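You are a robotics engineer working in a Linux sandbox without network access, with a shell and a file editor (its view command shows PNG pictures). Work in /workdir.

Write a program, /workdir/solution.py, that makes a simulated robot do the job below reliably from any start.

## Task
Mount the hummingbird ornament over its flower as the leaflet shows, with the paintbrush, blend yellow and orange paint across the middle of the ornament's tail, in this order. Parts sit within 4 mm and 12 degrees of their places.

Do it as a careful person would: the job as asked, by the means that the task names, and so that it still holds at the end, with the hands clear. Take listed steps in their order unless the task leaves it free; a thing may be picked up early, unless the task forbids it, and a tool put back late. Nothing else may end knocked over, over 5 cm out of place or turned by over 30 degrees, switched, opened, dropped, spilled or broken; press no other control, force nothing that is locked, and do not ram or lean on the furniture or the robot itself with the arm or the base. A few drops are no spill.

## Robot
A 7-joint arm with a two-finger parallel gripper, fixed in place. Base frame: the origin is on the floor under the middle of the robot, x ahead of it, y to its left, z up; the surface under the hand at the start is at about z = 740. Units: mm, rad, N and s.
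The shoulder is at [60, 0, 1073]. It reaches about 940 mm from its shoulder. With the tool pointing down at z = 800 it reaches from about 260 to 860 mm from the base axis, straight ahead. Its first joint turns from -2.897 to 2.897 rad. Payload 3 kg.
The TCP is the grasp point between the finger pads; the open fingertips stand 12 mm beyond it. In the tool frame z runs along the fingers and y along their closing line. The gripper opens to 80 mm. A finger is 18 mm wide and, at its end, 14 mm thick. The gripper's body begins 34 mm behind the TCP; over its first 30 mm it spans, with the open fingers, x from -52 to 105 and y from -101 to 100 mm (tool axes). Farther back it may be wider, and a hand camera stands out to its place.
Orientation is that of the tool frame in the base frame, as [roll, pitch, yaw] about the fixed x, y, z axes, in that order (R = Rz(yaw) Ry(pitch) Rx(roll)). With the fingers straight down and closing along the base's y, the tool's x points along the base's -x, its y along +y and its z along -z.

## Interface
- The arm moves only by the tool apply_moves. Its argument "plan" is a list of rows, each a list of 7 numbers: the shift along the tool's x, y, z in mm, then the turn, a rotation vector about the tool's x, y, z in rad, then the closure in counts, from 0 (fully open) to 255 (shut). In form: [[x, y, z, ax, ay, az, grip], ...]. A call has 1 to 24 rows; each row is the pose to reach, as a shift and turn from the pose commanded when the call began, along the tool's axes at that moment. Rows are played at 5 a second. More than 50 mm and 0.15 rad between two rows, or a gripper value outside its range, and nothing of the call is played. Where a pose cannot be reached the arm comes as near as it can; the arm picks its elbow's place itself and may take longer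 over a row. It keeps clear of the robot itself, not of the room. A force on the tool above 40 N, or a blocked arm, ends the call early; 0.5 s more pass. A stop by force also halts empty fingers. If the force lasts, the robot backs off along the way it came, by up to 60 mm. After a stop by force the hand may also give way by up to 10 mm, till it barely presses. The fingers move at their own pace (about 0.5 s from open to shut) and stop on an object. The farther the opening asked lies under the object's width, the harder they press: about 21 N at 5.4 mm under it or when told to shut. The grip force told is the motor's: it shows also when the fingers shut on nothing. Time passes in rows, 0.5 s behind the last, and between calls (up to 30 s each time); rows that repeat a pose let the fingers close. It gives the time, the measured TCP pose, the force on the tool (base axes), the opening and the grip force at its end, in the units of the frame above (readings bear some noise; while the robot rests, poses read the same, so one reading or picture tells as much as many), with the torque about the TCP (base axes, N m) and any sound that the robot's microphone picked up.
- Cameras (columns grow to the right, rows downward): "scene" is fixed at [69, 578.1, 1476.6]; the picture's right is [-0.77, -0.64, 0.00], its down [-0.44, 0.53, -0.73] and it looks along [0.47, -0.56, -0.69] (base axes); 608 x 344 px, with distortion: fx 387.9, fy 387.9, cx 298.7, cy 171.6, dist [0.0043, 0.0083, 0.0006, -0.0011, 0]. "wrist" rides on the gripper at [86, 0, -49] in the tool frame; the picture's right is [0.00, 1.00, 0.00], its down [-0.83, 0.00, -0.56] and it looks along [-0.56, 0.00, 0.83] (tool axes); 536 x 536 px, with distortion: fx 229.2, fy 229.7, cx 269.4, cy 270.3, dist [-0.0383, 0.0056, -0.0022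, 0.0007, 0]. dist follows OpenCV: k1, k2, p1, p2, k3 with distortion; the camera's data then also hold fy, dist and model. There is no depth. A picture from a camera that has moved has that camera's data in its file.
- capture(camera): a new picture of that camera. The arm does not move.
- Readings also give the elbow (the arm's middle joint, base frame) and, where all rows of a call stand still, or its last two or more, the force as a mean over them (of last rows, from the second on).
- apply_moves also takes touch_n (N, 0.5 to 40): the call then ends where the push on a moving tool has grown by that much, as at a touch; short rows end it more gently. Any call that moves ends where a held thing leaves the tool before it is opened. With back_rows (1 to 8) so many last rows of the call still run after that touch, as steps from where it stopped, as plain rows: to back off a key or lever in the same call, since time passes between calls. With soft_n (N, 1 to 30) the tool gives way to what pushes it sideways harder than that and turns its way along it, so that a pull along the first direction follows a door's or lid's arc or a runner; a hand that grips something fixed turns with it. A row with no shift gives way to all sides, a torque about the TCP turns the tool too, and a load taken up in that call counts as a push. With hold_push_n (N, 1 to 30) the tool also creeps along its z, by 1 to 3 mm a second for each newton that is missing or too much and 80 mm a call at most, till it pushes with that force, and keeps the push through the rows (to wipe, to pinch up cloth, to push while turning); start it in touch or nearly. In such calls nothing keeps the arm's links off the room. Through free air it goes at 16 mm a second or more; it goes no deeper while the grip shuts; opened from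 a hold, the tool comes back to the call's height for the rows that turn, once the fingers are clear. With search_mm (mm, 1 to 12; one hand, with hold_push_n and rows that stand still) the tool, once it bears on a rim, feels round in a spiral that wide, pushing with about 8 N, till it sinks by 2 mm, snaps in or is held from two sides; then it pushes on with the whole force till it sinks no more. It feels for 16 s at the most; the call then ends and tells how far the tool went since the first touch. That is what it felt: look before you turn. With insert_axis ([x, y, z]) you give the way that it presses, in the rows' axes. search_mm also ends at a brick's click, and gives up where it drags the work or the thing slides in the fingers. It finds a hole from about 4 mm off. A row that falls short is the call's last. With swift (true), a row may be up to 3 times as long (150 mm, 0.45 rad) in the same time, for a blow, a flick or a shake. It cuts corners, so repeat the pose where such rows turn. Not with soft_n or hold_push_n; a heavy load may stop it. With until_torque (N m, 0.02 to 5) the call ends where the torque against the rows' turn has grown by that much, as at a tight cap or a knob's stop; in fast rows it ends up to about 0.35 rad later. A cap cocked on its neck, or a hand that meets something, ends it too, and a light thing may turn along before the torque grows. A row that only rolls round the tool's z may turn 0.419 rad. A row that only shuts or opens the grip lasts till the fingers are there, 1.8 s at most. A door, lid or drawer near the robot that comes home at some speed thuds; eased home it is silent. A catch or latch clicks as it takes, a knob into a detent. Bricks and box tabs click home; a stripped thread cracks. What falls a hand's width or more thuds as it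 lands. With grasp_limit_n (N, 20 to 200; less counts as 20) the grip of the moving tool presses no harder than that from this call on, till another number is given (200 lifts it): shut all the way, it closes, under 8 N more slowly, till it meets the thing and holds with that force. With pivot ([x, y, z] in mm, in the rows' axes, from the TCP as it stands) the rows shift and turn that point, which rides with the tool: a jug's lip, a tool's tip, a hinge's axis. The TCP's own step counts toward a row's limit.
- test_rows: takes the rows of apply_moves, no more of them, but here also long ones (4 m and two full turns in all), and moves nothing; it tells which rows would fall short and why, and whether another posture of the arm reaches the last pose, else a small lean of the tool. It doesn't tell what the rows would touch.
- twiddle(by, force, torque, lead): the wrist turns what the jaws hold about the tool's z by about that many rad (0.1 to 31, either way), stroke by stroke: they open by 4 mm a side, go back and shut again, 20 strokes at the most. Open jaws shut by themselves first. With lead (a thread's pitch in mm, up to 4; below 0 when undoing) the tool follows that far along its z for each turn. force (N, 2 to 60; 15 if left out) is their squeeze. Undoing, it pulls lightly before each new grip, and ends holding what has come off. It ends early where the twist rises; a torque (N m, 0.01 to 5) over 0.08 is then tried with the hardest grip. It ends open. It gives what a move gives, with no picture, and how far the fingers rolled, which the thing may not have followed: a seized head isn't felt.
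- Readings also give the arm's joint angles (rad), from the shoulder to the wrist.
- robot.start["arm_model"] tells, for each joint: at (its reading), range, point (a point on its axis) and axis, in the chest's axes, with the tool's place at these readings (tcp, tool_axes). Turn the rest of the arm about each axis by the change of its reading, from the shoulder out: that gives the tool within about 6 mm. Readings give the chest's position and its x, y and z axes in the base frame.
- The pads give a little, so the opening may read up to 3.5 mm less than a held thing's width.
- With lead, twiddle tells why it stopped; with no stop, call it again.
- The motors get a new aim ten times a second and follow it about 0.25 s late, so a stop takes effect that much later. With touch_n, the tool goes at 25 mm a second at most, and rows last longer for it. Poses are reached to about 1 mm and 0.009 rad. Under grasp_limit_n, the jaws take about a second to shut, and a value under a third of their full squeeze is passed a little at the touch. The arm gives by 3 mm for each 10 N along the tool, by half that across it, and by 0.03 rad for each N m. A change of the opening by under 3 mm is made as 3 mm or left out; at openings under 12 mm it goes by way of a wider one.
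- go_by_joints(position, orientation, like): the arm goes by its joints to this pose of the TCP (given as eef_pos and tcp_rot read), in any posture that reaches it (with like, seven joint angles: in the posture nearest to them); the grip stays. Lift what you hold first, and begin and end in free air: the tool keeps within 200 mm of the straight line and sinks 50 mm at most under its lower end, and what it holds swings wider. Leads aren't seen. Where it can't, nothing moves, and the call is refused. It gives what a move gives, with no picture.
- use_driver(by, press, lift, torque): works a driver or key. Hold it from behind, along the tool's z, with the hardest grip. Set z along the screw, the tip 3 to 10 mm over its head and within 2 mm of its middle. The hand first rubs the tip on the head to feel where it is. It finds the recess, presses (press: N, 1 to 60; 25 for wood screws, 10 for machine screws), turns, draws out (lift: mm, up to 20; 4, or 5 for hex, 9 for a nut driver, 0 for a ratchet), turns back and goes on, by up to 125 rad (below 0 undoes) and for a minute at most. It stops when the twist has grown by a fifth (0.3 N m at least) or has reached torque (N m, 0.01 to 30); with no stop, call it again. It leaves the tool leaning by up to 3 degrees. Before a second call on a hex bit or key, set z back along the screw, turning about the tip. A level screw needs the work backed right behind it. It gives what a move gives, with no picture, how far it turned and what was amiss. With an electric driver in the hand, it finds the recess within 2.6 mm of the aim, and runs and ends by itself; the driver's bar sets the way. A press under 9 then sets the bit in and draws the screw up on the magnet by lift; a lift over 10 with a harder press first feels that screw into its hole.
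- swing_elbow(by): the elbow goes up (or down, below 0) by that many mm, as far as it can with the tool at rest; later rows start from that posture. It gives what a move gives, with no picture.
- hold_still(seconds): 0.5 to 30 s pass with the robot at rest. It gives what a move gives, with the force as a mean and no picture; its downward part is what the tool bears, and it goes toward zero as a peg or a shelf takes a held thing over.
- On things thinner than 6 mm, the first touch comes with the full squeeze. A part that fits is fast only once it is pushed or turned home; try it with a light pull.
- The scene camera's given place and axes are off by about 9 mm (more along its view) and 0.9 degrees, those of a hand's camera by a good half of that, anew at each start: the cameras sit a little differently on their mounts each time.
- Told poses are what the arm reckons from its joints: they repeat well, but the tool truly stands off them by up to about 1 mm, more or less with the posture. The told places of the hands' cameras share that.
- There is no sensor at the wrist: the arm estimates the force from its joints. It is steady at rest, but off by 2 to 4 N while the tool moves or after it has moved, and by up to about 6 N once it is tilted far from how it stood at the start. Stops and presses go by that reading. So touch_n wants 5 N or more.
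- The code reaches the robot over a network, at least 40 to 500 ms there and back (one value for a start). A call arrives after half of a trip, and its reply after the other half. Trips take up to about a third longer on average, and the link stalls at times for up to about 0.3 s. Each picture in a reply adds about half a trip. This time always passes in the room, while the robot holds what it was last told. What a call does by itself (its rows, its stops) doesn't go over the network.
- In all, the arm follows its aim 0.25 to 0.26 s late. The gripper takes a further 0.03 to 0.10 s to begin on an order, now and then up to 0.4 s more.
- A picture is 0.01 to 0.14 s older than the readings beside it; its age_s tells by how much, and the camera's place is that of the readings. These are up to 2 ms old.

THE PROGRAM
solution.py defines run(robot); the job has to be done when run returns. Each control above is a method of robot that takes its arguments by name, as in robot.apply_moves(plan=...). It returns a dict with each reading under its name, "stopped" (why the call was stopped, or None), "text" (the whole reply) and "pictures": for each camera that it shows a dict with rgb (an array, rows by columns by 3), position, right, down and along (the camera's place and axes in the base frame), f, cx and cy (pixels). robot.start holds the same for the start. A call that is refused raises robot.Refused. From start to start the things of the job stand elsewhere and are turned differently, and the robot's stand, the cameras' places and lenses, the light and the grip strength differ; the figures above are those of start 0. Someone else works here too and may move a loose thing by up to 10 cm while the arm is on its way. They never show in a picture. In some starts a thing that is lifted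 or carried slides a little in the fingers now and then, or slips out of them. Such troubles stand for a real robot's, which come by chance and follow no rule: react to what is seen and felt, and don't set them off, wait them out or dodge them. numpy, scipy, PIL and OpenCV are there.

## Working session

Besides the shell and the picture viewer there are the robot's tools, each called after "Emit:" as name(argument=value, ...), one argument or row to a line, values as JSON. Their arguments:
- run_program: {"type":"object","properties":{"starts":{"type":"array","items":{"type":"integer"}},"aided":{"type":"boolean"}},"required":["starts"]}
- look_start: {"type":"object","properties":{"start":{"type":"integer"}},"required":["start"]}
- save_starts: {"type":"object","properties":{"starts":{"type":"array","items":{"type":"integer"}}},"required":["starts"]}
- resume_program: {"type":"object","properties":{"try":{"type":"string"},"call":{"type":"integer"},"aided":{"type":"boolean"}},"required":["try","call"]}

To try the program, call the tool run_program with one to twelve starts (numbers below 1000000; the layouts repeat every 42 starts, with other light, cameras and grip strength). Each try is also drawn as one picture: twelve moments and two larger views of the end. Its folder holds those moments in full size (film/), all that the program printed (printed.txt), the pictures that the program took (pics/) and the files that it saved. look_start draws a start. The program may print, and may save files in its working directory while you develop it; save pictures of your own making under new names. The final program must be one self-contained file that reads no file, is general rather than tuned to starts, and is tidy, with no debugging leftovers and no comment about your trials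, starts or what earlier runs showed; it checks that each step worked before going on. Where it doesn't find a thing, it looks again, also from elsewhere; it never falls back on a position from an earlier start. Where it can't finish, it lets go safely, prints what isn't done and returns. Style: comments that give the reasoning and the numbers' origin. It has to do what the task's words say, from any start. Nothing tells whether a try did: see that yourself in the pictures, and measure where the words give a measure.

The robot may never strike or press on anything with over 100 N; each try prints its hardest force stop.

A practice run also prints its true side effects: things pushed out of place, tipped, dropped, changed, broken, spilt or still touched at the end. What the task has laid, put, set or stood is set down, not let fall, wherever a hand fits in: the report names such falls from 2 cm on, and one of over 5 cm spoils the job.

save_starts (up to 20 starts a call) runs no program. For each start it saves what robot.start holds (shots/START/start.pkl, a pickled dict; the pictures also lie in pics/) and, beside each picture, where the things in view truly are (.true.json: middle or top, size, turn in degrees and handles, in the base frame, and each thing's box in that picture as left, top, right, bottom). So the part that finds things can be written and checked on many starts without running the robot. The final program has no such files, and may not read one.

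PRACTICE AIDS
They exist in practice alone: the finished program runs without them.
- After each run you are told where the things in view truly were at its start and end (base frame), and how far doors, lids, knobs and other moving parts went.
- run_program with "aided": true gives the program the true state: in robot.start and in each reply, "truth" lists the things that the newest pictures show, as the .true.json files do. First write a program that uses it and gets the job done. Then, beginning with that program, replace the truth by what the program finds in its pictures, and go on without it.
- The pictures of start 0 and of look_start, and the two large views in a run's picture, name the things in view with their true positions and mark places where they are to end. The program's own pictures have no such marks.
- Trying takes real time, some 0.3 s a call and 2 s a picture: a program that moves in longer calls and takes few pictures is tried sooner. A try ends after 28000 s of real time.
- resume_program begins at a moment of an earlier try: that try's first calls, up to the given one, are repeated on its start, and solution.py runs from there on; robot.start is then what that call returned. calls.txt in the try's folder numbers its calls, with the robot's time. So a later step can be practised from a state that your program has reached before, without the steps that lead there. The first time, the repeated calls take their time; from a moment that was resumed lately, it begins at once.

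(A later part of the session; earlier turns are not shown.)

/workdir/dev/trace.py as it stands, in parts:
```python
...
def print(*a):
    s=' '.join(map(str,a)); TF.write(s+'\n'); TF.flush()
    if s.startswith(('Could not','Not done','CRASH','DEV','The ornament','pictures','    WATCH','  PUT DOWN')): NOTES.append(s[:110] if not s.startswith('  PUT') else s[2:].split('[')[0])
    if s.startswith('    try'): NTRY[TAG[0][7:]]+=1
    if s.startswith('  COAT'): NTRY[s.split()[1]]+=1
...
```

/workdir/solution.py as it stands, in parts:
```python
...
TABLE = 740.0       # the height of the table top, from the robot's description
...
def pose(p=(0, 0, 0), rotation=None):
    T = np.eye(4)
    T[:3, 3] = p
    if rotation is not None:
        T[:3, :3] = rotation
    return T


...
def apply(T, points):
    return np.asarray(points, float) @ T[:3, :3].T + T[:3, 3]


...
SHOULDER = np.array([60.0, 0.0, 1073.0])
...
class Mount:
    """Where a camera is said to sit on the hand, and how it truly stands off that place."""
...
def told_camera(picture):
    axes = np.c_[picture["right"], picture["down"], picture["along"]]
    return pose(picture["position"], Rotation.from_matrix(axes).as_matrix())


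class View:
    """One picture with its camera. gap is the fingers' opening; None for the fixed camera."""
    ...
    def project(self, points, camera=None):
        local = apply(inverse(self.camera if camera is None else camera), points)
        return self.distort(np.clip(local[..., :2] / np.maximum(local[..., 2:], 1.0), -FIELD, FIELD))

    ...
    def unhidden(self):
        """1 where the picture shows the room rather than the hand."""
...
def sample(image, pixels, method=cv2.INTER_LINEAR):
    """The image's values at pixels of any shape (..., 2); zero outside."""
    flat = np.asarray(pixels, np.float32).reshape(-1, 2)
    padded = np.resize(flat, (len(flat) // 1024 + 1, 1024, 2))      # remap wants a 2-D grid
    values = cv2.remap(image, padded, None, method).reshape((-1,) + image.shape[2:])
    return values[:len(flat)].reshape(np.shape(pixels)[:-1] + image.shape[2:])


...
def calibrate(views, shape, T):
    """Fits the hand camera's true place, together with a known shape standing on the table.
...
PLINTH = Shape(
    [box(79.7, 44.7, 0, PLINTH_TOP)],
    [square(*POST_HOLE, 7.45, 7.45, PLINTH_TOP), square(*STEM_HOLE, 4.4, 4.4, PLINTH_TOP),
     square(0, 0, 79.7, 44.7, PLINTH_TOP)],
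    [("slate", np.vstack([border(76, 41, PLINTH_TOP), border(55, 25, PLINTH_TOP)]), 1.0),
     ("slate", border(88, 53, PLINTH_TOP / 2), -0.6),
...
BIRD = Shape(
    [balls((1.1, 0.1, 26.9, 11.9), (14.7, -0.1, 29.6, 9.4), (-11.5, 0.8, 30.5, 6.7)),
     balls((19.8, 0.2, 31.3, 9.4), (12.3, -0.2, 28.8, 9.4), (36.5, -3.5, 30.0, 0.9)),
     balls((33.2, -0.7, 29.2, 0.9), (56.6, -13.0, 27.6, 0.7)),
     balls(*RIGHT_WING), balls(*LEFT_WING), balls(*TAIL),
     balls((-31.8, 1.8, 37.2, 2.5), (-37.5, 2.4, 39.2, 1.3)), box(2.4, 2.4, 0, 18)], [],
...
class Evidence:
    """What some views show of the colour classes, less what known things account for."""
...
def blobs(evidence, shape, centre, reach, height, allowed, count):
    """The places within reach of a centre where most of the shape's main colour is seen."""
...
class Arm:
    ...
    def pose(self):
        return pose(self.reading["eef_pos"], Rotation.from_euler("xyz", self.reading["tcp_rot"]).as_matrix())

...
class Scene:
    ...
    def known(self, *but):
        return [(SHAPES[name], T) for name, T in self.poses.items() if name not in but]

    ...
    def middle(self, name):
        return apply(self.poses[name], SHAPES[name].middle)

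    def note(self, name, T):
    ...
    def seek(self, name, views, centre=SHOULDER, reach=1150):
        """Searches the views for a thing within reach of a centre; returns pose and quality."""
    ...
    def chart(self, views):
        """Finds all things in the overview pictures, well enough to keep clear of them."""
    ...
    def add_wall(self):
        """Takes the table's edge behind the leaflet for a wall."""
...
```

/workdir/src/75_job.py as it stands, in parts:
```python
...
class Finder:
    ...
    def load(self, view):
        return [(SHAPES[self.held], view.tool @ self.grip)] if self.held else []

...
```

```bash
cd /workdir && cat src/90_run.py; cat src/30_vision.py
```

```text
# ---------------------------------------------------------------------------------------------
# The job
# ---------------------------------------------------------------------------------------------

PATIENCE = 10       # setbacks that one step may have


class Job(Painter):
    def wanting(self):
        """What is still to be done, in its order, as {description: step}."""
        steps = {} if self.arm.mount.calibrated else {"find the things": self.get_bearings}
        for name in SEATS:
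            if name not in self.scene.mounted:
                steps[f"mount the {name}"] = functools.partial(self.mount, name)
        for colour in STROKES:
            if colour not in self.painted:
                steps[f"paint the tail {colour}"] = functools.partial(self.paint, colour)
        if self.brush_home is not None:
            steps["put the brush back"] = self.put_brush_back
        steps["check the ornament"] = self.inspect
        return steps

    def inspect(self):
        self.confirm_all()
        self.stand_clear()

    def stand_clear(self):
        self.look_at(self.scene.middle("plinth"), 380, 20)

    def work(self):
        """Takes the steps till the last has succeeded (True) or one has failed too often."""
        setbacks = collections.Counter()
        while max(setbacks.values(), default=0) < PATIENCE:
            description, step = next(iter(self.wanting().items()))
            trouble = self.attempt(step)
            if trouble is not None:
                print(f"Could not {description}: {trouble}.")
                setbacks[description] += 1
                self.attempt(self.take_stock)
            elif step == self.inspect:
                return True
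        return False

    @staticmethod
    def attempt(step):
        """Returns what went wrong, if anything. Nothing may end the program with a part in hand."""
        try:
            step()
        except Exception as trouble:
            return trouble
        return None

    def set_down_anyhow(self):
        """Over a free place, if the arm gets there, and down till something is felt."""
        self.attempt(lambda: self.go(pose(self.free_places(self.held)[0] + 200 * Z, self.arm.pose[:3, :3])))
        self.arm.slide(shift(z=TABLE - self.arm.pose[2, 3]) @ self.arm.pose, 3, touch_n=6)
        self.let_go()

    def give_up(self):
        """Puts down what is held, in the best way that works, and takes the hand away."""
        for way in [self.put_brush_back] * (self.held == "brush") + [
                lambda: self.lay_aside(lambda grasp: 0.0), self.set_down_anyhow]:
            if self.held is not None:
                self.attempt(way)
        self.attempt(self.stand_clear)


def run(robot):
    job = Job(robot)
    if job.work():
        print("The ornament is mounted and its tail painted.")
    else:
        job.give_up()
        print("Not done:", "; ".join(job.wanting()))


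# ---------------------------------------------------------------------------------------------
# Pictures
# ---------------------------------------------------------------------------------------------

FIELD = 1.9         # tangent of a cone just wider than the hand camera's view


class Mount:
    """Where a camera is said to sit on the hand, and how it truly stands off that place."""

    def __init__(self, told):
        self.told = told
        self.error = np.eye(4)
        self.calibrated = False
        self.table_colour = None


def told_camera(picture):
    axes = np.c_[picture["right"], picture["down"], picture["along"]]
    return pose(picture["position"], Rotation.from_matrix(axes).as_matrix())


class View:
    """One picture with its camera. gap is the fingers' opening; None for the fixed camera."""

    def __init__(self, picture, mount, gap=None):
        self.rgb = np.asarray(picture["rgb"])
        self.image = cv2.GaussianBlur(self.rgb.astype(np.float32), (0, 0), 0.6)
        self.told, self.mount, self.gap = told_camera(picture), mount, gap
        self.focal = np.array([picture["f"], picture.get("fy", picture["f"])])
        self.centre = np.array([picture["cx"], picture["cy"]])
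        self.dist = np.array(picture.get("dist", np.zeros(5)), float)
        self.maps = {}

    @property
    def camera(self):
        return self.told @ self.mount.error

    @property
    def tool(self):
        """The tool's pose; the camera's told place is steadier than the eef_pos reading."""
        return self.told @ inverse(self.mount.told)

    def project(self, points, camera=None):
        local = apply(inverse(self.camera if camera is None else camera), points)
        return self.distort(np.clip(local[..., :2] / np.maximum(local[..., 2:], 1.0), -FIELD, FIELD))

    def distort(self, flat):
        x, y = flat[..., 0], flat[..., 1]
        k1, k2, p1, p2, k3 = self.dist
        r = x * x + y * y
        radial = 1 + r * (k1 + r * (k2 + r * k3))
        return np.stack([x * radial + 2 * p1 * x * y + p2 * (r + 2 * x * x),
                         y * radial + p1 * (r + 2 * y * y) + 2 * p2 * x * y],
                        -1) * self.focal + self.centre

    def silhouette(self, pieces, T):
        """1 where the pieces appear. What is behind the camera, or far beside it, is cut off."""
        mask = np.zeros(self.rgb.shape[:2], np.uint8)
        for piece in pieces:
            local = apply(inverse(self.camera) @ T, piece)
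            front, back = local[local[:, 2] > 5, None], local[local[:, 2] <= 5]
            if not len(front):
                continue
            cuts = front + (back - front) * (front[..., 2:] - 5) / (front[..., 2:] - back[:, 2:])
            local = np.vstack([front[:, 0], cuts.reshape(-1, 3)])
            flat = local[:, :2] / local[:, 2:]
            if np.abs(flat).max() > FIELD:
                # Scaled up, as OpenCV's tolerance suits pixels.
                field = np.float32(100 * square(0, 0, FIELD, FIELD, 0)[:, :2])
                area, common = cv2.intersectConvexConvex(cv2.convexHull(np.float32(100 * flat)), field)
                if area <= 0:
                    continue
                flat = common[:, 0] / 100
            cv2.fillConvexPoly(mask, cv2.convexHull(np.int32(np.round(16 * self.distort(flat)))), 1, shift=4)
        return mask

    def unhidden(self):
        """1 where the picture shows the room rather than the hand."""
        key = ("unhidden", self.mount.calibrated)
        if key not in self.maps:
            hidden = np.zeros(self.rgb.shape[:2], np.uint8)
            if self.gap is not None:
                boxes = np.array(finger_boxes(self.gap), float)
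                corners = boxes[:, :1] + CORNER_BITS * (boxes[:, 1:] - boxes[:, :1])
                hidden = self.silhouette(corners, self.tool)
                # The edge of the gripper's body runs across the foot of the picture.
                edge = self.project(apply(self.tool, [(17, y, -34.5) for y in range(-60, 61, 20)]))
                rows, columns = np.ogrid[:len(hidden), :len(hidden[0])]
                hidden[rows > np.interp(columns, *edge.T)] = 1
                # An uncalibrated camera may be 10 mm off, 25 px at the fingers' distance.
                width = 5 if self.mount.calibrated else 51
                hidden = cv2.dilate(hidden, np.ones((width, width), np.uint8))
            hidden[:3] = hidden[-3:] = hidden[:, :3] = hidden[:, -3:] = 1
            self.maps[key] = 1.0 - hidden.astype(np.float32)
        return self.maps[key]


def sample(image, pixels, method=cv2.INTER_LINEAR):
    """The image's values at pixels of any shape (..., 2); zero outside."""
    flat = np.asarray(pixels, np.float32).reshape(-1, 2)
    padded = np.resize(flat, (len(flat) // 1024 + 1, 1024, 2))      # remap wants a 2-D grid
    values = cv2.remap(image, padded, None, method).reshape((-1,) + image.shape[2:])
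    return values[:len(flat)].reshape(np.shape(pixels)[:-1] + image.shape[2:])


# ---------------------------------------------------------------------------------------------
# Fitting shapes to pictures. A shape is a union of convex pieces, so its outline in a picture
# is made of the pieces' convex hulls; marks are flat openings in its top faces.
# ---------------------------------------------------------------------------------------------

def rim(pixels, points, spacing):
    """Points along the convex hull of a projected piece, with the outward normals there."""
    order = cv2.convexHull(pixels.astype(np.float32), returnPoints=False)[:, 0]
    after = np.roll(order, -1)
    edges = pixels[after] - pixels[order]
    lengths = np.linalg.norm(edges, axis=1) + 1e-9
    ends = np.cumsum(lengths)
    along = np.arange(spacing / 2, ends[-1], spacing)
    k = np.searchsorted(ends, along)
    share = (1 - (ends[k] - along) / lengths[k])[:, None]
    normals = unit(np.c_[edges[:, 1], -edges[:, 0]])
    return (points[order[k]] * (1 - share) + points[after[k]] * share, normals[k],
            (normals, (normals * pixels[order]).sum(1)))


def contour(view, pieces, T, spacing=2.0):
    """Points of the pieces' joint silhouette (in their frame), its normals in the picture, and
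    the number of each point's piece."""
    rims = [rim(view.project(apply(T, piece)), piece, spacing) for piece in pieces]
    owner = np.concatenate([np.full(len(r[0]), k) for k, r in enumerate(rims)])
    points, normals = np.vstack([r[0] for r in rims]), np.vstack([r[1] for r in rims])
    outside = view.project(apply(T, points)) + 1.5 * normals
    keep = np.ones(len(points), bool)
    for k, (_, _, (sides, offsets)) in enumerate(rims):
        keep &= (owner == k) | ((outside @ sides.T - offsets).max(1) > 0)
    return points[keep], normals[keep], owner[keep]


def in_sight(view, points, hidden_by=()):
    """Which points neither the hand nor one of the things (shape, pose) in hidden_by covers."""
    seen = sample(view.unhidden(), view.project(points)) > 0.99
    for shape, T in hidden_by:
        seen &= ~shape.hides(T, view.camera[:3, 3], points)
    return seen


def marks_in_view(view, shape, T, spacing=2.0):
    """Points on the marks that face the camera, and their normals in the picture."""
    eye = apply(inverse(T), view.camera[:3, 3])
    rims = [rim(view.project(apply(T, mark)), mark, spacing)
            for mark in shape.marks if unit(eye - mark.mean(0))[2] > 0.15]
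    return (np.vstack([np.empty((0, 3))] + [r[0] for r in rims]),
            np.vstack([np.empty((0, 2))] + [r[1] for r in rims]))


def outline(view, shape, T, hidden_by=(), spacing=2.0):
    """The points of silhouette and marks that are in sight, and their normals in the picture."""
    points, normals, owner = contour(view, shape.pieces, T, spacing)
    marks, mark_normals = marks_in_view(view, shape, T, spacing / 2)
    points = np.vstack([points[owner < shape.outlined], marks])
    normals = np.vstack([normals[owner < shape.outlined], mark_normals])
    seen = in_sight(view, apply(T, points), hidden_by)
    return points[seen], normals[seen]


def find_edges(view, pixels, normals, reach):
    """How far along each normal the strongest nearby colour step lies, and whether there is one."""
    steps = np.arange(-reach - 1, reach + 1.01, 0.25)
    lines = pixels[:, None] + steps[:, None] * normals[:, None]
    across = (normals[:, ::-1] * (1, -1))[:, None]
    profile = sum(sample(view.image, lines + k * across, cv2.INTER_CUBIC) for k in (-0.8, 0, 0.8)) / 3
    slope = np.linalg.norm(profile[:, 4:] - profile[:, :-4], axis=2)
    steps = steps[2:-2]
    peaks = (slope[:, 2:-2] >= slope[:, 1:-3]) & (slope[:, 2:-2] > slope[:, 3:-1])
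    nearness = np.exp(-0.5 * (steps[2:-2] / (0.8 * reach)) ** 2)
    best = 2 + np.argmax(np.sqrt(slope[:, 2:-2]) * peaks * nearness, axis=1)
    rows = np.arange(len(pixels))
    left, top, right = (slope[rows, best + k] for k in (-2, 0, 2))
    vertex = np.clip(0.5 * (left - right) / np.minimum(left - 2 * top + right, -1e-6), -1, 1)
    # Grain alone gives slopes of up to about 3 grey levels a pixel.
    return steps[best] + 0.5 * vertex, peaks[rows, best - 2] & (top > 4)


def twist(x):
    return shift(*x[:3]) @ turn(x[3:6])


def adjust(sightings, place, spread, reaches, x=None):
    """Gauss-Newton fit of parameters to the edges seen, held to zero by their spread.

    sightings lists (view, shape, hidden_by); place(x) gives each one's shape and camera pose.
    Returns the parameters and the share of the outline that has an edge within a pixel."""
    spread = np.asarray(spread, float)
    free = np.flatnonzero(spread)
    x = np.zeros(len(spread)) if x is None else np.array(x, float)
    support = 0.0
    for reach in reaches:
        marks, count = [], 0
        for (view, shape, hidden_by), (T, camera) in zip(sightings, place(x)):
            points, normals = outline(view, shape, T, hidden_by)
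            pixels = view.project(apply(T, points), camera)
            offsets, found = find_edges(view, pixels, normals, reach)
            marks.append((view, points[found], normals[found], ((pixels * normals).sum(1) + offsets)[found]))
            count += len(points)
        if sum(len(mark[1]) for mark in marks) < 12:
            return x, 0.0

        def misfit(x):
            return np.concatenate([(view.project(apply(T, points), camera) * normals).sum(1) - seen
                                   for (view, points, normals, seen), (T, camera) in zip(marks, place(x))])

        residual = misfit(x)
        jacobian = np.stack([(misfit(x + 1e-4 * np.eye(len(x))[k]) - residual) / 1e-4 for k in free], 1)
        step = np.zeros(len(free))
        for _ in range(6):
            # Cauchy weights. Neighbouring points share their errors, so each counts as 1.5 px.
            weight = 1 / (1 + ((residual + jacobian @ step) / (0.25 * reach)) ** 2) / 1.5 ** 2
            step = -np.linalg.solve((jacobian.T * weight) @ jacobian + np.diag(spread[free] ** -2),
                                    (jacobian.T * weight) @ residual + x[free] / spread[free] ** 2)
        x[free] += step
        support = np.sum(np.abs(residual + jacobian @ step) < 1.0) / count
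    return x, support


def fit(views, shape, T, spread, about=None, hidden_by=(), reaches=(5, 4, 3, 2, 2), start=None):
    """Refines a pose. spread: how far it may shift along and turn about the axes of `about`
    (by default the base's axes at the shape's origin); zero holds that freedom fixed.
    start is a first guess of that change."""
    about = pose(T[:3, 3]) if about is None else about
    local = inverse(about) @ T

    def place(x):
        return [(about @ twist(x) @ local, view.camera) for view in views]

    x, support = adjust([(view, shape, hidden_by) for view in views], place, spread, reaches, start)
    return about @ twist(x) @ local, support


def calibrate(views, shape, T):
    """Fits the hand camera's true place, together with a known shape standing on the table.

    Each view also gets a small freedom of its own, for the arm's posture-dependent error. Parallel
    edges are easily taken for each other, so the fit is repeated from all round the best so far."""
    spread = [6, 6, 10, DEG, DEG, DEG] + [20, 20, 0.4, 0, 0, 0.2]
    spread += [0.3, 0.3, 0.3, 0.08 * DEG, 0.08 * DEG, 0.08 * DEG] * len(views)

    def place(x):
        return [(T @ twist(x[6:12]), view.told @ twist(x) @ twist(x[12 + 6 * k:]))
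                for k, view in enumerate(views)]

    x, support = np.zeros(len(spread)), -1.0
    for nudge in np.vstack([np.zeros((2, 3)), 1.5 * np.eye(3), -1.5 * np.eye(3)]):
        start = np.r_[x[:3] + nudge, x[3:12], np.zeros(6 * len(views))]
        found = adjust([(view, shape, ()) for view in views], place, spread, (12, 9, 6, 4, 3, 2, 2), start)
        x, support = max((x, support), found, key=by_quality)
    return twist(x), T @ twist(x[6:12]), support
```

```bash
cd /workdir && cat src/50_colour.py; cat runs/037_start1265/pics/002_wrist.json
```

```text
# ---------------------------------------------------------------------------------------------
# Colours. A colour is (log red/green, log blue/green) less the same for the blue table top in
# that picture, which takes out exposure and colour cast. The class limits were read off
# pictures of the things.
# ---------------------------------------------------------------------------------------------

def chroma(view):
    """Per pixel: redness, blueness and log brightness, each relative to the table's."""
    if "chroma" not in view.maps:
        red, green, blue = np.moveaxis(np.log(np.maximum(view.image, 0) + 6), 2, 0)
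        colour = np.dstack([red - green, blue - green, green])
        if view.mount.table_colour is None:
            # The first picture is aimed at the table, which is the bluest large thing in it.
            middle = colour[100:320, 130:400]
            blueness = middle[..., 1] - middle[..., 0]
            view.mount.table_colour = np.median(middle[blueness > np.percentile(blueness, 85) - 0.2], axis=0)
        reference = view.mount.table_colour
        table = (np.linalg.norm((colour - reference)[..., :2], axis=2) < 0.08) & (view.unhidden() > 0)
        if table.sum() > 5000:
            reference = np.median(colour[table], axis=0)
        view.maps["chroma"] = (colour - reference).astype(np.float32)
    return np.moveaxis(view.maps["chroma"], 2, 0)


def above(value, limit, softness=0.06):
    return np.clip((value - limit) / (2 * softness) + 0.5, 0, 1)


def near(a, b, centre, radius):
    return above(radius, np.hypot(a - centre[0], b - centre[1]), 0.3 * radius)


COLOURS = {
    "table": lambda a, b, v: near(a, 0.7 * b, (-0.01, 0), 0.09),
    "slate": lambda a, b, v: near(a, b, (0.14, -0.06), 0.07),
    "dish": lambda a, b, v: near(a, b, (0.16, -0.17), 0.085),
    "paper": lambda a, b, v: near(a, b, (0.21, -0.16), 0.08) * above(v, -0.3, 0.3),
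    "pine": lambda a, b, v: near(a, b, (0.36, -0.44), 0.13),
    # The post's sides mirror the table, the more so the less they are lit.
    "oak": lambda a, b, v: above(0.075, np.abs(a + 0.62 * b - 0.205), 0.03) * above(a, 0.33) * above(0.66, a),
    "green": lambda a, b, v: above(-b, 0.42, 0.15) * above(0.05, a),
    "red": lambda a, b, v: above(a, 0.65, 0.2) * above(b, -0.55, 0.1),
    "blue": lambda a, b, v: above(b, 0.18, 0.08) * above(0.05, a),
    "yellow": lambda a, b, v: above(-b, 0.9, 0.15) * above(a, 0.2) * above(0.62, a),
    "orange": lambda a, b, v: above(-b, 0.7, 0.1) * above(a, 0.66),
    "warm": lambda a, b, v: above(a, 0.27) * above(-b, 0.27),
    "dark": lambda a, b, v: above(-v, 0.7, 0.25) * above(a, 0.12),
    "shade": lambda a, b, v: above(-v, 0.6, 0.15),
    "black": lambda a, b, v: above(-v, 0.9, 0.3),
    "thing": lambda a, b, v: above(np.hypot(a, 0.8 * b), 0.15, 0.06),
}


def colour_map(view, name):
    """How well each pixel fits a colour class, from 0 to 1."""
    return COLOURS[name](*chroma(view)).astype(np.float32)


class Evidence:
    """What some views show of the colour classes, less what known things account for."""

    def __init__(self, views, known=()):
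        self.views, self.known, self.maps = views, known, {}

    def of(self, view, name):
        if (view, name) not in self.maps:
            taken = np.zeros(view.rgb.shape[:2], np.uint8)
            for shape, T in self.known:
                if shape is DISH and name in PAINTS:
                    taken |= view.silhouette([rings((3, 13)) + (*PAINTS[name], 0)], T)
                elif shape is PLINTH and name == "thing":       # parts show well against its grey
                    taken |= view.silhouette(shape.pieces, T) & (colour_map(view, "slate") > 0.2)
                # Leaflet and bird show every colour.
                elif name in ("thing", shape.colour) or (name != "table" and shape in (LEAFLET, BIRD)):
                    taken |= view.silhouette(shape.pieces, T)
            taken = cv2.dilate(taken, np.ones((5, 5), np.uint8))
            self.maps[view, name] = colour_map(view, name) * (1 - np.float32(0.7) * taken)
        return self.maps[view, name]

    def at(self, name, points, views=None):
        """The mean fit to a colour class at these points; near views are sharper and count more."""
        total, weight = 0.0, 1e-3
        for view in self.views if views is None else views:
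            pixels = view.project(points)
            share = sample(view.unhidden(), pixels) * (
                400 / np.linalg.norm(points - view.camera[:3, 3], axis=-1)) ** 3
            total, weight = total + share * sample(self.of(view, name), pixels), weight + share
        return total / weight

    def best_views(self, point, radius, count=4):
        """The views that show most of the surroundings of a point, and show them largest."""
        around = point + rings((0, 0.4 * radius), (0, radius), sides=6)
        worth = [sample(view.unhidden(), view.project(around)).mean() ** 2
                 / np.linalg.norm(point - view.camera[:3, 3]) for view in self.views]
        return [self.views[k] for k in np.argsort(worth)[::-1][:count] if worth[k] > 0]

    def agreement(self, shape, poses, views=None):
        """For each pose, how well the shape's patches fit their colours; 1 at best."""
        poses = np.asarray(poses)
        total = sum(weight * self.at(name, points @ np.swapaxes(poses[..., :3, :3], -1, -2)
                                     + poses[..., None, :3, 3], views).mean(-1)
                    for name, points, weight in shape.patches)
        return total / sum(max(patch[2], 0) for patch in shape.patches)


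# ---------------------------------------------------------------------------------------------
# Searching for things. Blobs of a thing's colour give places, a set of turns gives poses at
# each place, random steps improve the best of those, and the edges settle the rest.
# ---------------------------------------------------------------------------------------------

RANDOM = np.random.default_rng(0)
FLAT = np.array([1, 1, 0, 0, 0, 1.0])       # the freedoms of a thing that slides on the table
FREE = np.ones(6)
YAWS = np.array([turn(k * 10 * DEG * Z) for k in range(36)])


def blobs(evidence, shape, centre, reach, height, allowed, count):
    """The places within reach of a centre where most of the shape's main colour is seen."""
    cell = 4.0 if shape.radius < 150 else 12.0
    axis = np.arange(-reach, reach + 1, cell)
    points = grid(centre[0] + axis, centre[1] + axis, height)
    inside = allowed(points) & (np.linalg.norm(points[:, :2] - centre[:2], axis=1) <= reach)
    seen = np.zeros(len(points), np.float32)
    seen[inside] = evidence.at(shape.colour, points[inside]) ** 2
    seen = cv2.GaussianBlur(seen.reshape(len(axis), -1), (0, 0), 0.35 * shape.radius / cell).ravel() * inside
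    places = []
    while len(places) < count and seen.max() > 0.02:
        places.append(points[seen.argmax()])
        seen[np.linalg.norm(points - places[-1], axis=1) < 0.6 * shape.radius] = 0
    return places


def improve(score, poses, middle, spread, axes=np.eye(3)):
    """Lets each pose climb to a better score by random steps of shrinking size.

    spread is the first step's size along and about the axes, which pass through middle."""
    poses = np.array(poses)
    best, rows = score(poses), np.arange(len(poses))
    for scale in np.geomspace(1, 0.08, 10):
        steps = RANDOM.normal(size=(len(poses), 40, 6)) * spread * scale
        turns = Rotation.from_rotvec(steps[..., 3:].reshape(-1, 3) @ axes.T).as_matrix()
        tried = np.repeat(poses[:, None], 40, 1)
        centres = tried[..., :3, :3] @ middle + tried[..., :3, 3] + steps[..., :3] @ axes.T
        tried[..., :3, :3] = turns.reshape(len(poses), 40, 3, 3) @ tried[..., :3, :3]
        tried[..., :3, 3] = centres - tried[..., :3, :3] @ middle
        scores = score(tried)
        winner = scores.argmax(1)
        better = scores[rows, winner] > best
        poses[better], best[better] = tried[rows, winner][better], scores[rows, winner][better]
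    return poses, best


def settle(evidence, shape, T, freedom, views=None, reaches=(5, 4, 3, 2, 2)):
    """Fits a pose to the edges. Returns it with its quality: the mean of the colours' agreement
    and the edges' support."""
    views = evidence.best_views(apply(T, shape.middle), shape.radius) if views is None else views
    T, support = fit(views, shape, T, freedom * (4, 4, 4, 0.1, 0.1, 0.1), pose(apply(T, shape.middle)),
                     evidence.known, reaches)
    return T, (support + float(evidence.agreement(shape, T, views))) / 2


def search(evidence, shape, places, stance=None, freedom=FREE):
    """The best pose at one of the places and its quality. stance is a pose whose tilt and height
    the search begins with; without one the thing may lie any way."""
    middle, found = shape.patches[0][1].mean(0), []
    kept, placed = (20, FREE) if stance is None else (4, FLAT)
    for place in places:
        views = evidence.best_views(place, shape.radius)
        if not views:
            continue
        poses = ALL_TURNS.copy() if stance is None else YAWS @ stance
        poses[:, :3, 3] += (place - poses[:, :3, :3] @ middle - poses[:, :3, 3]) * placed[:3]

        def score(poses):
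            return evidence.agreement(shape, poses, views)

        starts = []
        for k in np.argsort(-score(poses)):
            if all(np.trace(poses[k, :3, :3].T @ T[:3, :3]) < 1 + 2 * math.cos(0.5) for T in starts):
                starts.append(poses[k])
                if len(starts) == kept:
                    break
        spread = freedom * np.repeat([0.15 * shape.radius, 0.15], 3)
        found += [(value, T, views) for T, value in zip(*improve(score, starts, middle, spread))]
    found.sort(key=lambda option: -option[0])
    # Rods are put top end up, or those upside down would win for having no marks to miss.
    flip = end_over_end(2 * shape.middle[2]) if shape in (POST, STEM) else np.eye(4)
    settled = [settle(evidence, shape, T if T[2, 2] > 0 else T @ flip, freedom, views)
               for value, T, views in found[:kept + 2]
               if value > 0.8 * found[0][0]]
    return max(settled, key=by_quality, default=(None, 0.0))


def survey_targets(evidence, offset):
    """Places for overview pictures, (point, azimuth, tilt), over table that the views show.

    There has to be table to either side of the hand too, as a wall may stand at its edge."""
    patch = grid(range(-150, 51, 20), range(-30, 31, 20), 0)
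    targets = []
    for radius, tilt, azimuths in [(450, 10 * DEG, range(-90, 91, 30)),
                                   (760, 25 * DEG, range(-100, 101, 20))]:
        for azimuth in np.array(azimuths) * DEG + offset:
            place = shift(SHOULDER[0], 0, TABLE) @ turn(azimuth * Z) @ shift(radius)
            if all(evidence.at("table", apply(place, patch + y * Y)).mean() > 0.25 for y in (-130, 130)):
                targets.append((place[:3, 3], azimuth, tilt))
    return targets


def table_outline(evidence):
    """The corners of the table top: the convex hull of the largest stretch of its colour."""
    axis = np.arange(-1300, 1301, 10.0)
    points = grid(axis, axis, TABLE)
    mask = (evidence.at("table", points) > 0.7).reshape(len(axis), -1).astype(np.uint8)
    mask = cv2.morphologyEx(mask, cv2.MORPH_OPEN, np.ones((3, 3), np.uint8))
    _, labels, stats, _ = cv2.connectedComponentsWithStats(mask)
    top = points[labels.ravel() == 1 + stats[1:, cv2.CC_STAT_AREA].argmax(), :2]
    return ConvexHull(top)
{"position": [446.3, 9.6, 1212.8], "right": [-0.025, 0.9997, 0.0019], "down": [0.9841, 0.0244, 0.1762], "along": [0.1762, 0.0064, -0.9844], "f": 229.2, "cx": 269.4, "cy": 270.3, "fy": 229.7, "dist": [-0.0383, 0.0056, -0.0022, 0.0007, 0], "model": "radial", "age_s": 0.045}
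```

```bash
cd /workdir && cat dev/mont.py; python - <<'E'
import json,glob,numpy as np
fs=sorted(glob.glob('runs/037_start1265/pics/*_wrist.json'))
for f in fs[:22]+fs[150:215]:
    j=json.load(open(f)); p=np.array(j['position']); a=np.array(j['along'])
    t=p+a*(740-p[2])/a[2]
    print(f[-14:-11],p.round(),t[:2].round())
E
```

```text
import sys, cv2, numpy as np
def mont(files, out, cols, scale=1.0):
    ims=[cv2.imread(f) if isinstance(f,str) else f for f in files]
    ims=[cv2.resize(i,None,fx=scale,fy=scale,interpolation=cv2.INTER_CUBIC if scale>1 else cv2.INTER_AREA) for i in ims]
    h=max(i.shape[0] for i in ims); w=max(i.shape[1] for i in ims)
    rows=(len(ims)+cols-1)//cols
    M=np.zeros((rows*h,cols*w,3),np.uint8)
    for k,i in enumerate(ims):
        M[k//cols*h:k//cols*h+i.shape[0],k%cols*w:k%cols*w+i.shape[1]]=i
    cv2.imwrite(out,M)
if __name__=='__main__':
    mont(sys.argv[4:],sys.argv[1],int(sys.argv[2]),float(sys.argv[3]))
000 [ 337. -240. 1084.] [ 571. -239.]
002 [ 446.   10. 1213.] [531.  13.]
005 [ 388.  189. 1153.] [449. 223.]
007 [ 507.  373. 1122.] [643. 488.]
010 [ 351.  503. 1121.] [441. 656.]
014 [ 387. -188. 1154.] [ 451. -224.]
018 [ 507. -375. 1120.] [ 642. -486.]
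020 [ 608. -199. 1120.] [ 773. -259.]
023 [562. 112. 966.] [610.  44.]
025 [603.  76. 908.] [606.  47.]
028 [531.  44. 890.] [617.  52.]
030 [608.  23. 908.] [605.  53.]
033 [562. -44. 882.] [612.  64.]
036 [613. 232. 961.] [649. 248.]
040 [628. 132. 923.] [648. 285.]
044 [744. 243. 890.] [598. 244.]
047 [733. 243. 847.] [630. 245.]
052 [707. 113. 908.] [545. 132.]
054 [701.  77. 879.] [569.  94.]
056 [699.  77. 874.] [573.  94.]
063 [706.  77. 891.] [563.  95.]
067 [613. 184. 951.] [649. 195.]
400 [ 424. -162.  939.] [ 459. -156.]
402 [ 412. -264.  901.] [ 463. -140.]
404 [438. 200. 980.] [633. 167.]
406 [ 446.    8. 1212.] [533.  11.]
408 [ 387.  189. 1154.] [449. 224.]
410 [ 508.  373. 1120.] [643. 487.]
412 [ 351.  504. 1121.] [440. 656.]
414 [ 609.  199. 1119.] [776. 261.]
417 [ 644.    2. 1120.] [819.   1.]
419 [ 607. -199. 1120.] [ 774. -259.]
421 [ 507. -375. 1120.] [ 642. -487.]
423 [ 387. -189. 1153.] [ 453. -227.]
426 [ 439.   77. 1213.] [520.  93.]
428 [ 349.  242. 1154.] [403. 290.]
430 [ 435.  445. 1121.] [551. 582.]
432 [ 564.  290. 1119.] [718. 379.]
434 [ 634.  102. 1120.] [806. 134.]
436 [ 634. -101. 1121.] [ 808. -132.]
438 [ 565. -292. 1121.] [ 719. -378.]
440 [ 415. -127. 1152.] [ 483. -156.]
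442 [ 304. -290. 1153.] [ 348. -342.]
445 [ 434. -141.  939.] [ 457. -170.]
447 [ 348. -208.  902.] [ 473. -157.]
449 [468. -54. 900.] [ 450. -186.]
451 [ 447.  -23. 1213.] [528. -29.]
453 [ 403.  157. 1154.] [467. 190.]
455 [ 276.  309. 1153.] [320. 366.]
457 [ 396.  476. 1121.] [496. 622.]
459 [ 537.  334. 1121.] [681. 436.]
461 [ 624.  150. 1120.] [797. 197.]
463 [ 640.  -51. 1121.] [815. -64.]
465 [ 588. -245. 1121.] [ 750. -320.]
467 [ 370. -215. 1153.] [ 431. -258.]
470 [ 421. -176.  940.] [ 452. -163.]
472 [ 436. -274.  901.] [ 453. -141.]
474 [444. 155. 984.] [649. 165.]
476 [ 446.   43. 1211.] [530.  53.]
478 [ 367.  216. 1154.] [426. 258.]
480 [ 588.  246. 1122.] [749. 321.]
483 [ 472.  412. 1121.] [597. 539.]
485 [ 639.   49. 1121.] [815.  65.]
487 [ 623. -151. 1122.] [ 796. -196.]
489 [ 538. -335. 1121.] [ 684. -437.]
491 [ 402. -159. 1154.] [ 469. -191.]
493 [ 276. -309. 1153.] [ 319. -367.]
497 [ 445.  -58. 1213.] [526. -71.]
499 [ 415.  128. 1155.] [482. 155.]
501 [ 303.  289. 1153.] [351. 343.]
503 [ 435.  445. 1120.] [548. 582.]
505 [ 565.  290. 1121.] [720. 380.]
507 [ 634.  101. 1121.] [809. 133.]
509 [ 633. -102. 1121.] [ 810. -133.]
511 [ 566. -292. 1120.] [ 718. -379.]
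513 [ 348. -243. 1154.] [ 405. -290.]
515 [ 440. -132.  939.] [ 453. -166.]
517 [ 371. -196.  918.] [ 465. -157.]
519 [504. -92. 918.] [ 442. -173.]
522 [ 447.   10. 1212.] [530.  12.]
524 [ 386.  187. 1153.] [451. 224.]
526 [ 508.  374. 1121.] [642. 487.]
528 [ 351.  504. 1121.] [441. 659.]
530 [ 608.  198. 1118.] [773. 261.]
532 [6.420e+02 1.000e+00 1.121e+03] [818.  -0.]
534 [ 608. -199. 1122.] [ 775. -259.]
536 [ 507. -374. 1122.] [ 642. -489.]
```

```bash
cd /workdir && P=runs/037_start1265/pics; python dev/mont.py /tmp/m.png 4 0.7 $P/002_wrist.png $P/005_wrist.png $P/007_wrist.png $P/010_wrist.png $P/014_wrist.png $P/018_wrist.png $P/020_wrist.png $P/410_wrist.png
python - <<'E'
import json,glob,numpy as np
fs=sorted(glob.glob('/workdir/runs/037_start1265/pics/*_wrist.json'))
for f in fs[128:152]:
    j=json.load(open(f)); p=np.array(j['position']); a=np.array(j['along'])
    t=p+a*(740-p[2])/a[2]
    print(f[-14:-11],p.round(),t[:2].round())
E
```

```text
352 [ 369. -215. 1154.] [ 430. -256.]
356 [ 445.   44. 1212.] [528.  51.]
358 [ 369.  216. 1155.] [429. 259.]
360 [ 590.  245. 1119.] [745. 320.]
362 [ 471.  411. 1121.] [598. 538.]
364 [ 641.   50. 1120.] [816.  67.]
366 [ 622. -151. 1120.] [ 795. -196.]
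368 [ 536. -334. 1121.] [ 683. -434.]
370 [ 403. -158. 1154.] [ 469. -191.]
372 [ 277. -309. 1154.] [ 318. -368.]
374 [ 422. -152.  939.] [ 454. -166.]
377 [ 361. -232.  901.] [ 468. -150.]
379 [439. -76. 917.] [ 452. -178.]
381 [ 441.  -59. 1214.] [525. -69.]
383 [ 416.  130. 1153.] [484. 153.]
385 [ 302.  287. 1154.] [350. 344.]
387 [ 436.  445. 1120.] [549. 580.]
389 [ 564.  290. 1121.] [720. 382.]
391 [ 634.  101. 1122.] [809. 132.]
393 [ 633. -101. 1121.] [ 807. -131.]
395 [ 564. -289. 1121.] [ 718. -379.]
398 [ 349. -244. 1154.] [ 404. -290.]
400 [ 424. -162.  939.] [ 459. -156.]
402 [ 412. -264.  901.] [ 463. -140.]
```

View /tmp/m.png

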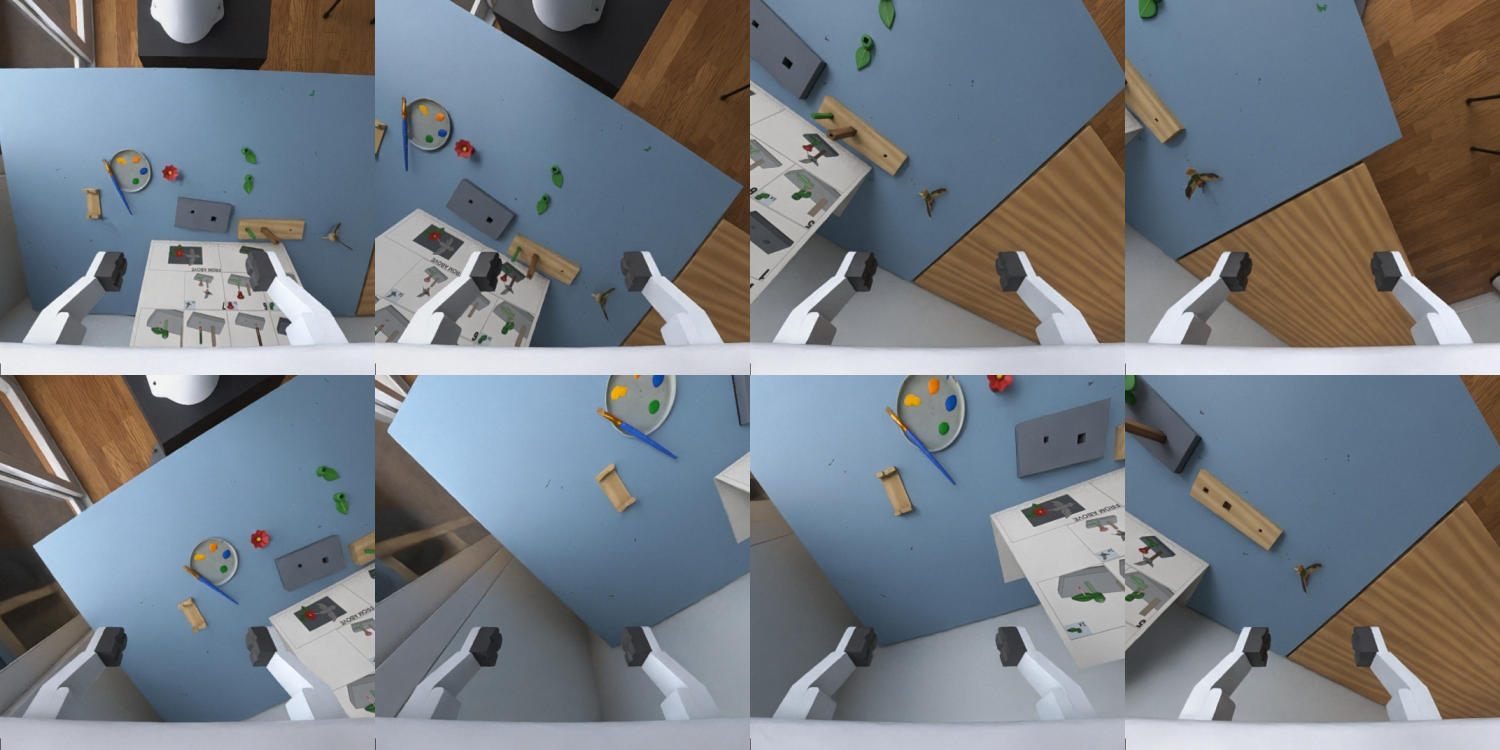

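```bash
cd /workdir && ls dev; cat src/40_shapes.py | sed -n '/^BIRD/,/^$/p;' | head -60; grep -n "BIRD\|DISH\|PAINTS" src/40_shapes.py
```

```text
a.png
a1.png
b.png
b1.png
b1.py
b2.png
b2.py
b3.py
b4.py
b5.py
b5l.py
b6.py
b6l.py
birdfit.pkl
brushes.pkl
brushres.pkl
c1.py
c2.py
c3.py
cal.pkl
cal3.pkl
carve.npy
col.py
col_028_start127.pkl
col_028_start130.pkl
col_028_start133.pkl
col_028_start164.pkl
col_028_start165.pkl
col_028_start66.pkl
col_028_start75.pkl
col_028_start95.pkl
col_031_start120.pkl
col_031_start127.pkl
col_031_start164.pkl
col_031_start49.pkl
col_031_start51.pkl
col_031_start66.pkl
col_031_start69.pkl
col_031_start95.pkl
d1.py
d2.py
d3.py
drop.py
e1.py
e2.py
e3.py
e4.py
e40.py
e41.py
e42.py
e43.py
e5.py
ed.py
f1.py
f2.py
f3.py
f4.py
f5.py
f6.py
f7.py
f9.py
few.pkl
g1.py
g2.py
g3.py
h1.py
h10.py
h11.py
h12.py
h13.py
h2.py
h3.py
h4.py
h5.py
h6.py
h7.py
h8.py
h9.py
j1.py
k1.py
k2.py
l1.py
layouts.pkl
ld.py
lin.py
logger.py
m1.py
m2.py
m3.py
mont.py
nudge.py
o0.txt
o1.txt
o_0,5.txt
o_0.8,3.5.txt
o_0.8,5.txt
o_0.8,8.txt
p1.py
p2.py
p3.py
p4.py
p5.py
p6.py
p7.py
q1.py
q2.py
q3.py
q4.py
q5.py
r1.py
r2.py
r2s.sh
r3.py
res.py
rods.pkl
rods_old.pkl
s1.py
s2.py
s3.py
s4.py
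s9.py
state.py
t1.py
t2.py
t3.py
tr.py
trace.py
v0.py
v1.py
v2.py
v3.py
v4.py
v5.py
w1.py
w2.py
w3.py
w4.py
w5.py
w6.py
w7.py
w8.py
w9.py
x1.py
x2.py
x3.py
x4.py
x5.py
x6.py
x7.py
xarm.py
xlib.py
BIRD = Shape(
    [balls((1.1, 0.1, 26.9, 11.9), (14.7, -0.1, 29.6, 9.4), (-11.5, 0.8, 30.5, 6.7)),
     balls((19.8, 0.2, 31.3, 9.4), (12.3, -0.2, 28.8, 9.4), (36.5, -3.5, 30.0, 0.9)),
     balls((33.2, -0.7, 29.2, 0.9), (56.6, -13.0, 27.6, 0.7)),
     balls(*RIGHT_WING), balls(*LEFT_WING), balls(*TAIL),
     balls((-31.8, 1.8, 37.2, 2.5), (-37.5, 2.4, 39.2, 1.3)), box(2.4, 2.4, 0, 18)], [],
    [("thing", np.vstack([WING_POINTS, np.array(TAIL)[:, :3] * (1, 0.7, 1), grid(0, 0, [3, 7, 11, 19]),
                          grid([-8, 4, 14], [-5, 5], [25, 33]), [(17, -41, 63.5), (16, 44, 57.5)]]), 1.0),
     ("dark", np.array([(22, 0, 33), (26, 0, 31), (31, -1, 30), (6, -34, 58), (0, -28, 53), (12, -38, 61),
                        (5, 37, 53), (-1, 30, 48), (11, 41, 56)], float), 0.4),
     ("warm", np.array([(-22, -4, 34), (-22, 5, 34), (-28, 0, 36), (-33, 2, 38),
                        (0, 0, 4), (0, 0, 9)], float), 0.3)],
    spacing=4)

146:BIRD = Shape(
160:PAINTS = {"yellow": (-36, -17), "orange": (-30, 27), "blue": (7, 39), "green": (30, 7)}
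161:DISH = Shape(
164:    + [(name, square(*place, 3, 3, 3), 0.15) for name, place in PAINTS.items()], spacing=8)
166:DISH.cloud = np.vstack([rings((0, 60.5), (5, 58), (9, 60), (9, 62.5), sides=90),
```

```bash
cd /workdir && cat > dev/off.py <<'E'
"""Offline views from a run's saved pictures."""
import sys, json, glob, cv2, numpy as np
sys.path.insert(0,'/workdir')
import solution as S
from solution import *
def load(run, idx, cam='wrist'):
    b=f'/workdir/runs/{run}/pics/{idx:03d}_{cam}'
    j=json.load(open(b+'.json')); j['rgb']=cv2.imread(b+'.png')[...,::-1].copy(); return j
def indices(run):
    return sorted(int(f.split('/')[-1].split('_')[0]) for f in glob.glob(f'/workdir/runs/{run}/pics/*_wrist.png'))
def mount_of(run):
    j=load(run,0)
    # the start pose points straight down; the mount as the description tells it
    R=np.c_[[0,1,0],[-0.83,0,-0.56],[-0.56,0,0.83]]
    return Mount(pose((86,0,-49),Rotation.from_matrix(R).as_matrix()))
def bearings(run, verbose=True):
    """Repeats get_bearings on the saved pictures."""
    m=mount_of(run); ids=indices(run)[1:]
    ov=[]
    for i in ids:
        j=load(run,i)
        if j['position'][2]<1050: break
        ov.append(i)
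    cl=ids[len(ov):len(ov)+5]
    views=[View(load(run,i),m,80.) for i in ov]; close=[View(load(run,i),m,80.) for i in cl]
    sc=Scene(told_camera(load(run,0,'scene'))[:3,3]); sc.chart(views); sc.add_wall()
    if verbose: print('first',{n:sc.middle(n).round().tolist() for n in sc.poses})
    T=sc.poses['plinth']
    wide=[v for v in views if sample(v.unhidden(),v.project(apply(T,PLINTH.corners))).min()>0.9]
    e,T,s=calibrate(wide+close,PLINTH,T); m.error,m.calibrated=e,True
    sc.chart(views+close); sc.note('plinth',T)
    if verbose: print('second',s,{n:sc.middle(n).round().tolist() for n in sc.poses})
    return m,sc,views,close
E
cat > dev/y1.py <<'E'
from off import *
import pickle
run='037_start1265'
m,sc,views,close=bearings(run)
pickle.dump((m,sc.poses,sc.table),open('/tmp/1265.pkl','wb'))
for vs in (views+close,[View(load(run,i),m,40.) for i in (406,408,410,412,414,417,419,421,423)]):
    ev=Evidence(vs,sc.known('bird'))
    pl=blobs(ev,BIRD,SHOULDER,1150,TABLE+18,sc.on_table,10)
    print([p[:2].round().tolist() for p in pl])
    T,q=sc.seek('bird',vs); print(apply(T,BIRD.middle).round(),q)
    T,q=sc.seek('bird',vs,np.array([662,478,758.]),100); print(apply(T,BIRD.middle).round(),q)
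E
cd dev && time python y1.py
```

```text
first {'leaflet': [796.0, 113.0, 872.0], 'plinth': [605.0, 50.0, 750.0], 'block': [649.0, 274.0, 749.0], 'post': [648.0, 249.0, 789.0], 'stem': [648.0, 199.0, 778.0], 'dish': [479.0, -166.0, 744.0], 'rest': [577.0, -287.0, 750.0], 'brush': [526.0, -201.0, 749.0], 'flower': [478.0, -45.0, 755.0], 'lower leaf': [515.0, 196.0, 746.0], 'upper leaf': [430.0, 190.0, 746.0], 'bird': [674.0, 485.0, 752.0]}
second 0.9300510783200908 {'leaflet': [786.0, -104.0, 872.0], 'plinth': [599.0, 55.0, 750.0], 'block': [641.0, 268.0, 749.0], 'post': [641.0, 243.0, 789.0], 'stem': [641.0, 193.0, 778.0], 'rest': [570.0, -280.0, 750.0], 'brush': [520.0, -196.0, 754.0], 'flower': [472.0, -39.0, 755.0], 'lower leaf': [505.0, 191.0, 746.0], 'upper leaf': [422.0, 188.0, 746.0]}
[[810.0, 242.0], [846.0, 242.0], [782.0, 218.0], [882.0, 238.0], [786.0, 270.0], [826.0, 274.0], [826.0, 210.0], [918.0, 234.0], [862.0, 206.0], [758.0, 190.0]]
[845. 189. 769.] 0.4806385485634839
[666. 477. 757.] 0.8761773321440792
[[874.0, 230.0], [910.0, 234.0], [838.0, 226.0], [454.0, -158.0], [942.0, 250.0], [858.0, 194.0], [486.0, -142.0], [894.0, 198.0], [858.0, 262.0], [942.0, 214.0]]
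[912. 260. 773.] 0.5201890655118281
[664. 477. 758.] 0.8922591851739938
real	0m37.802s
user	0m46.249s
sys	0m0.356s
```

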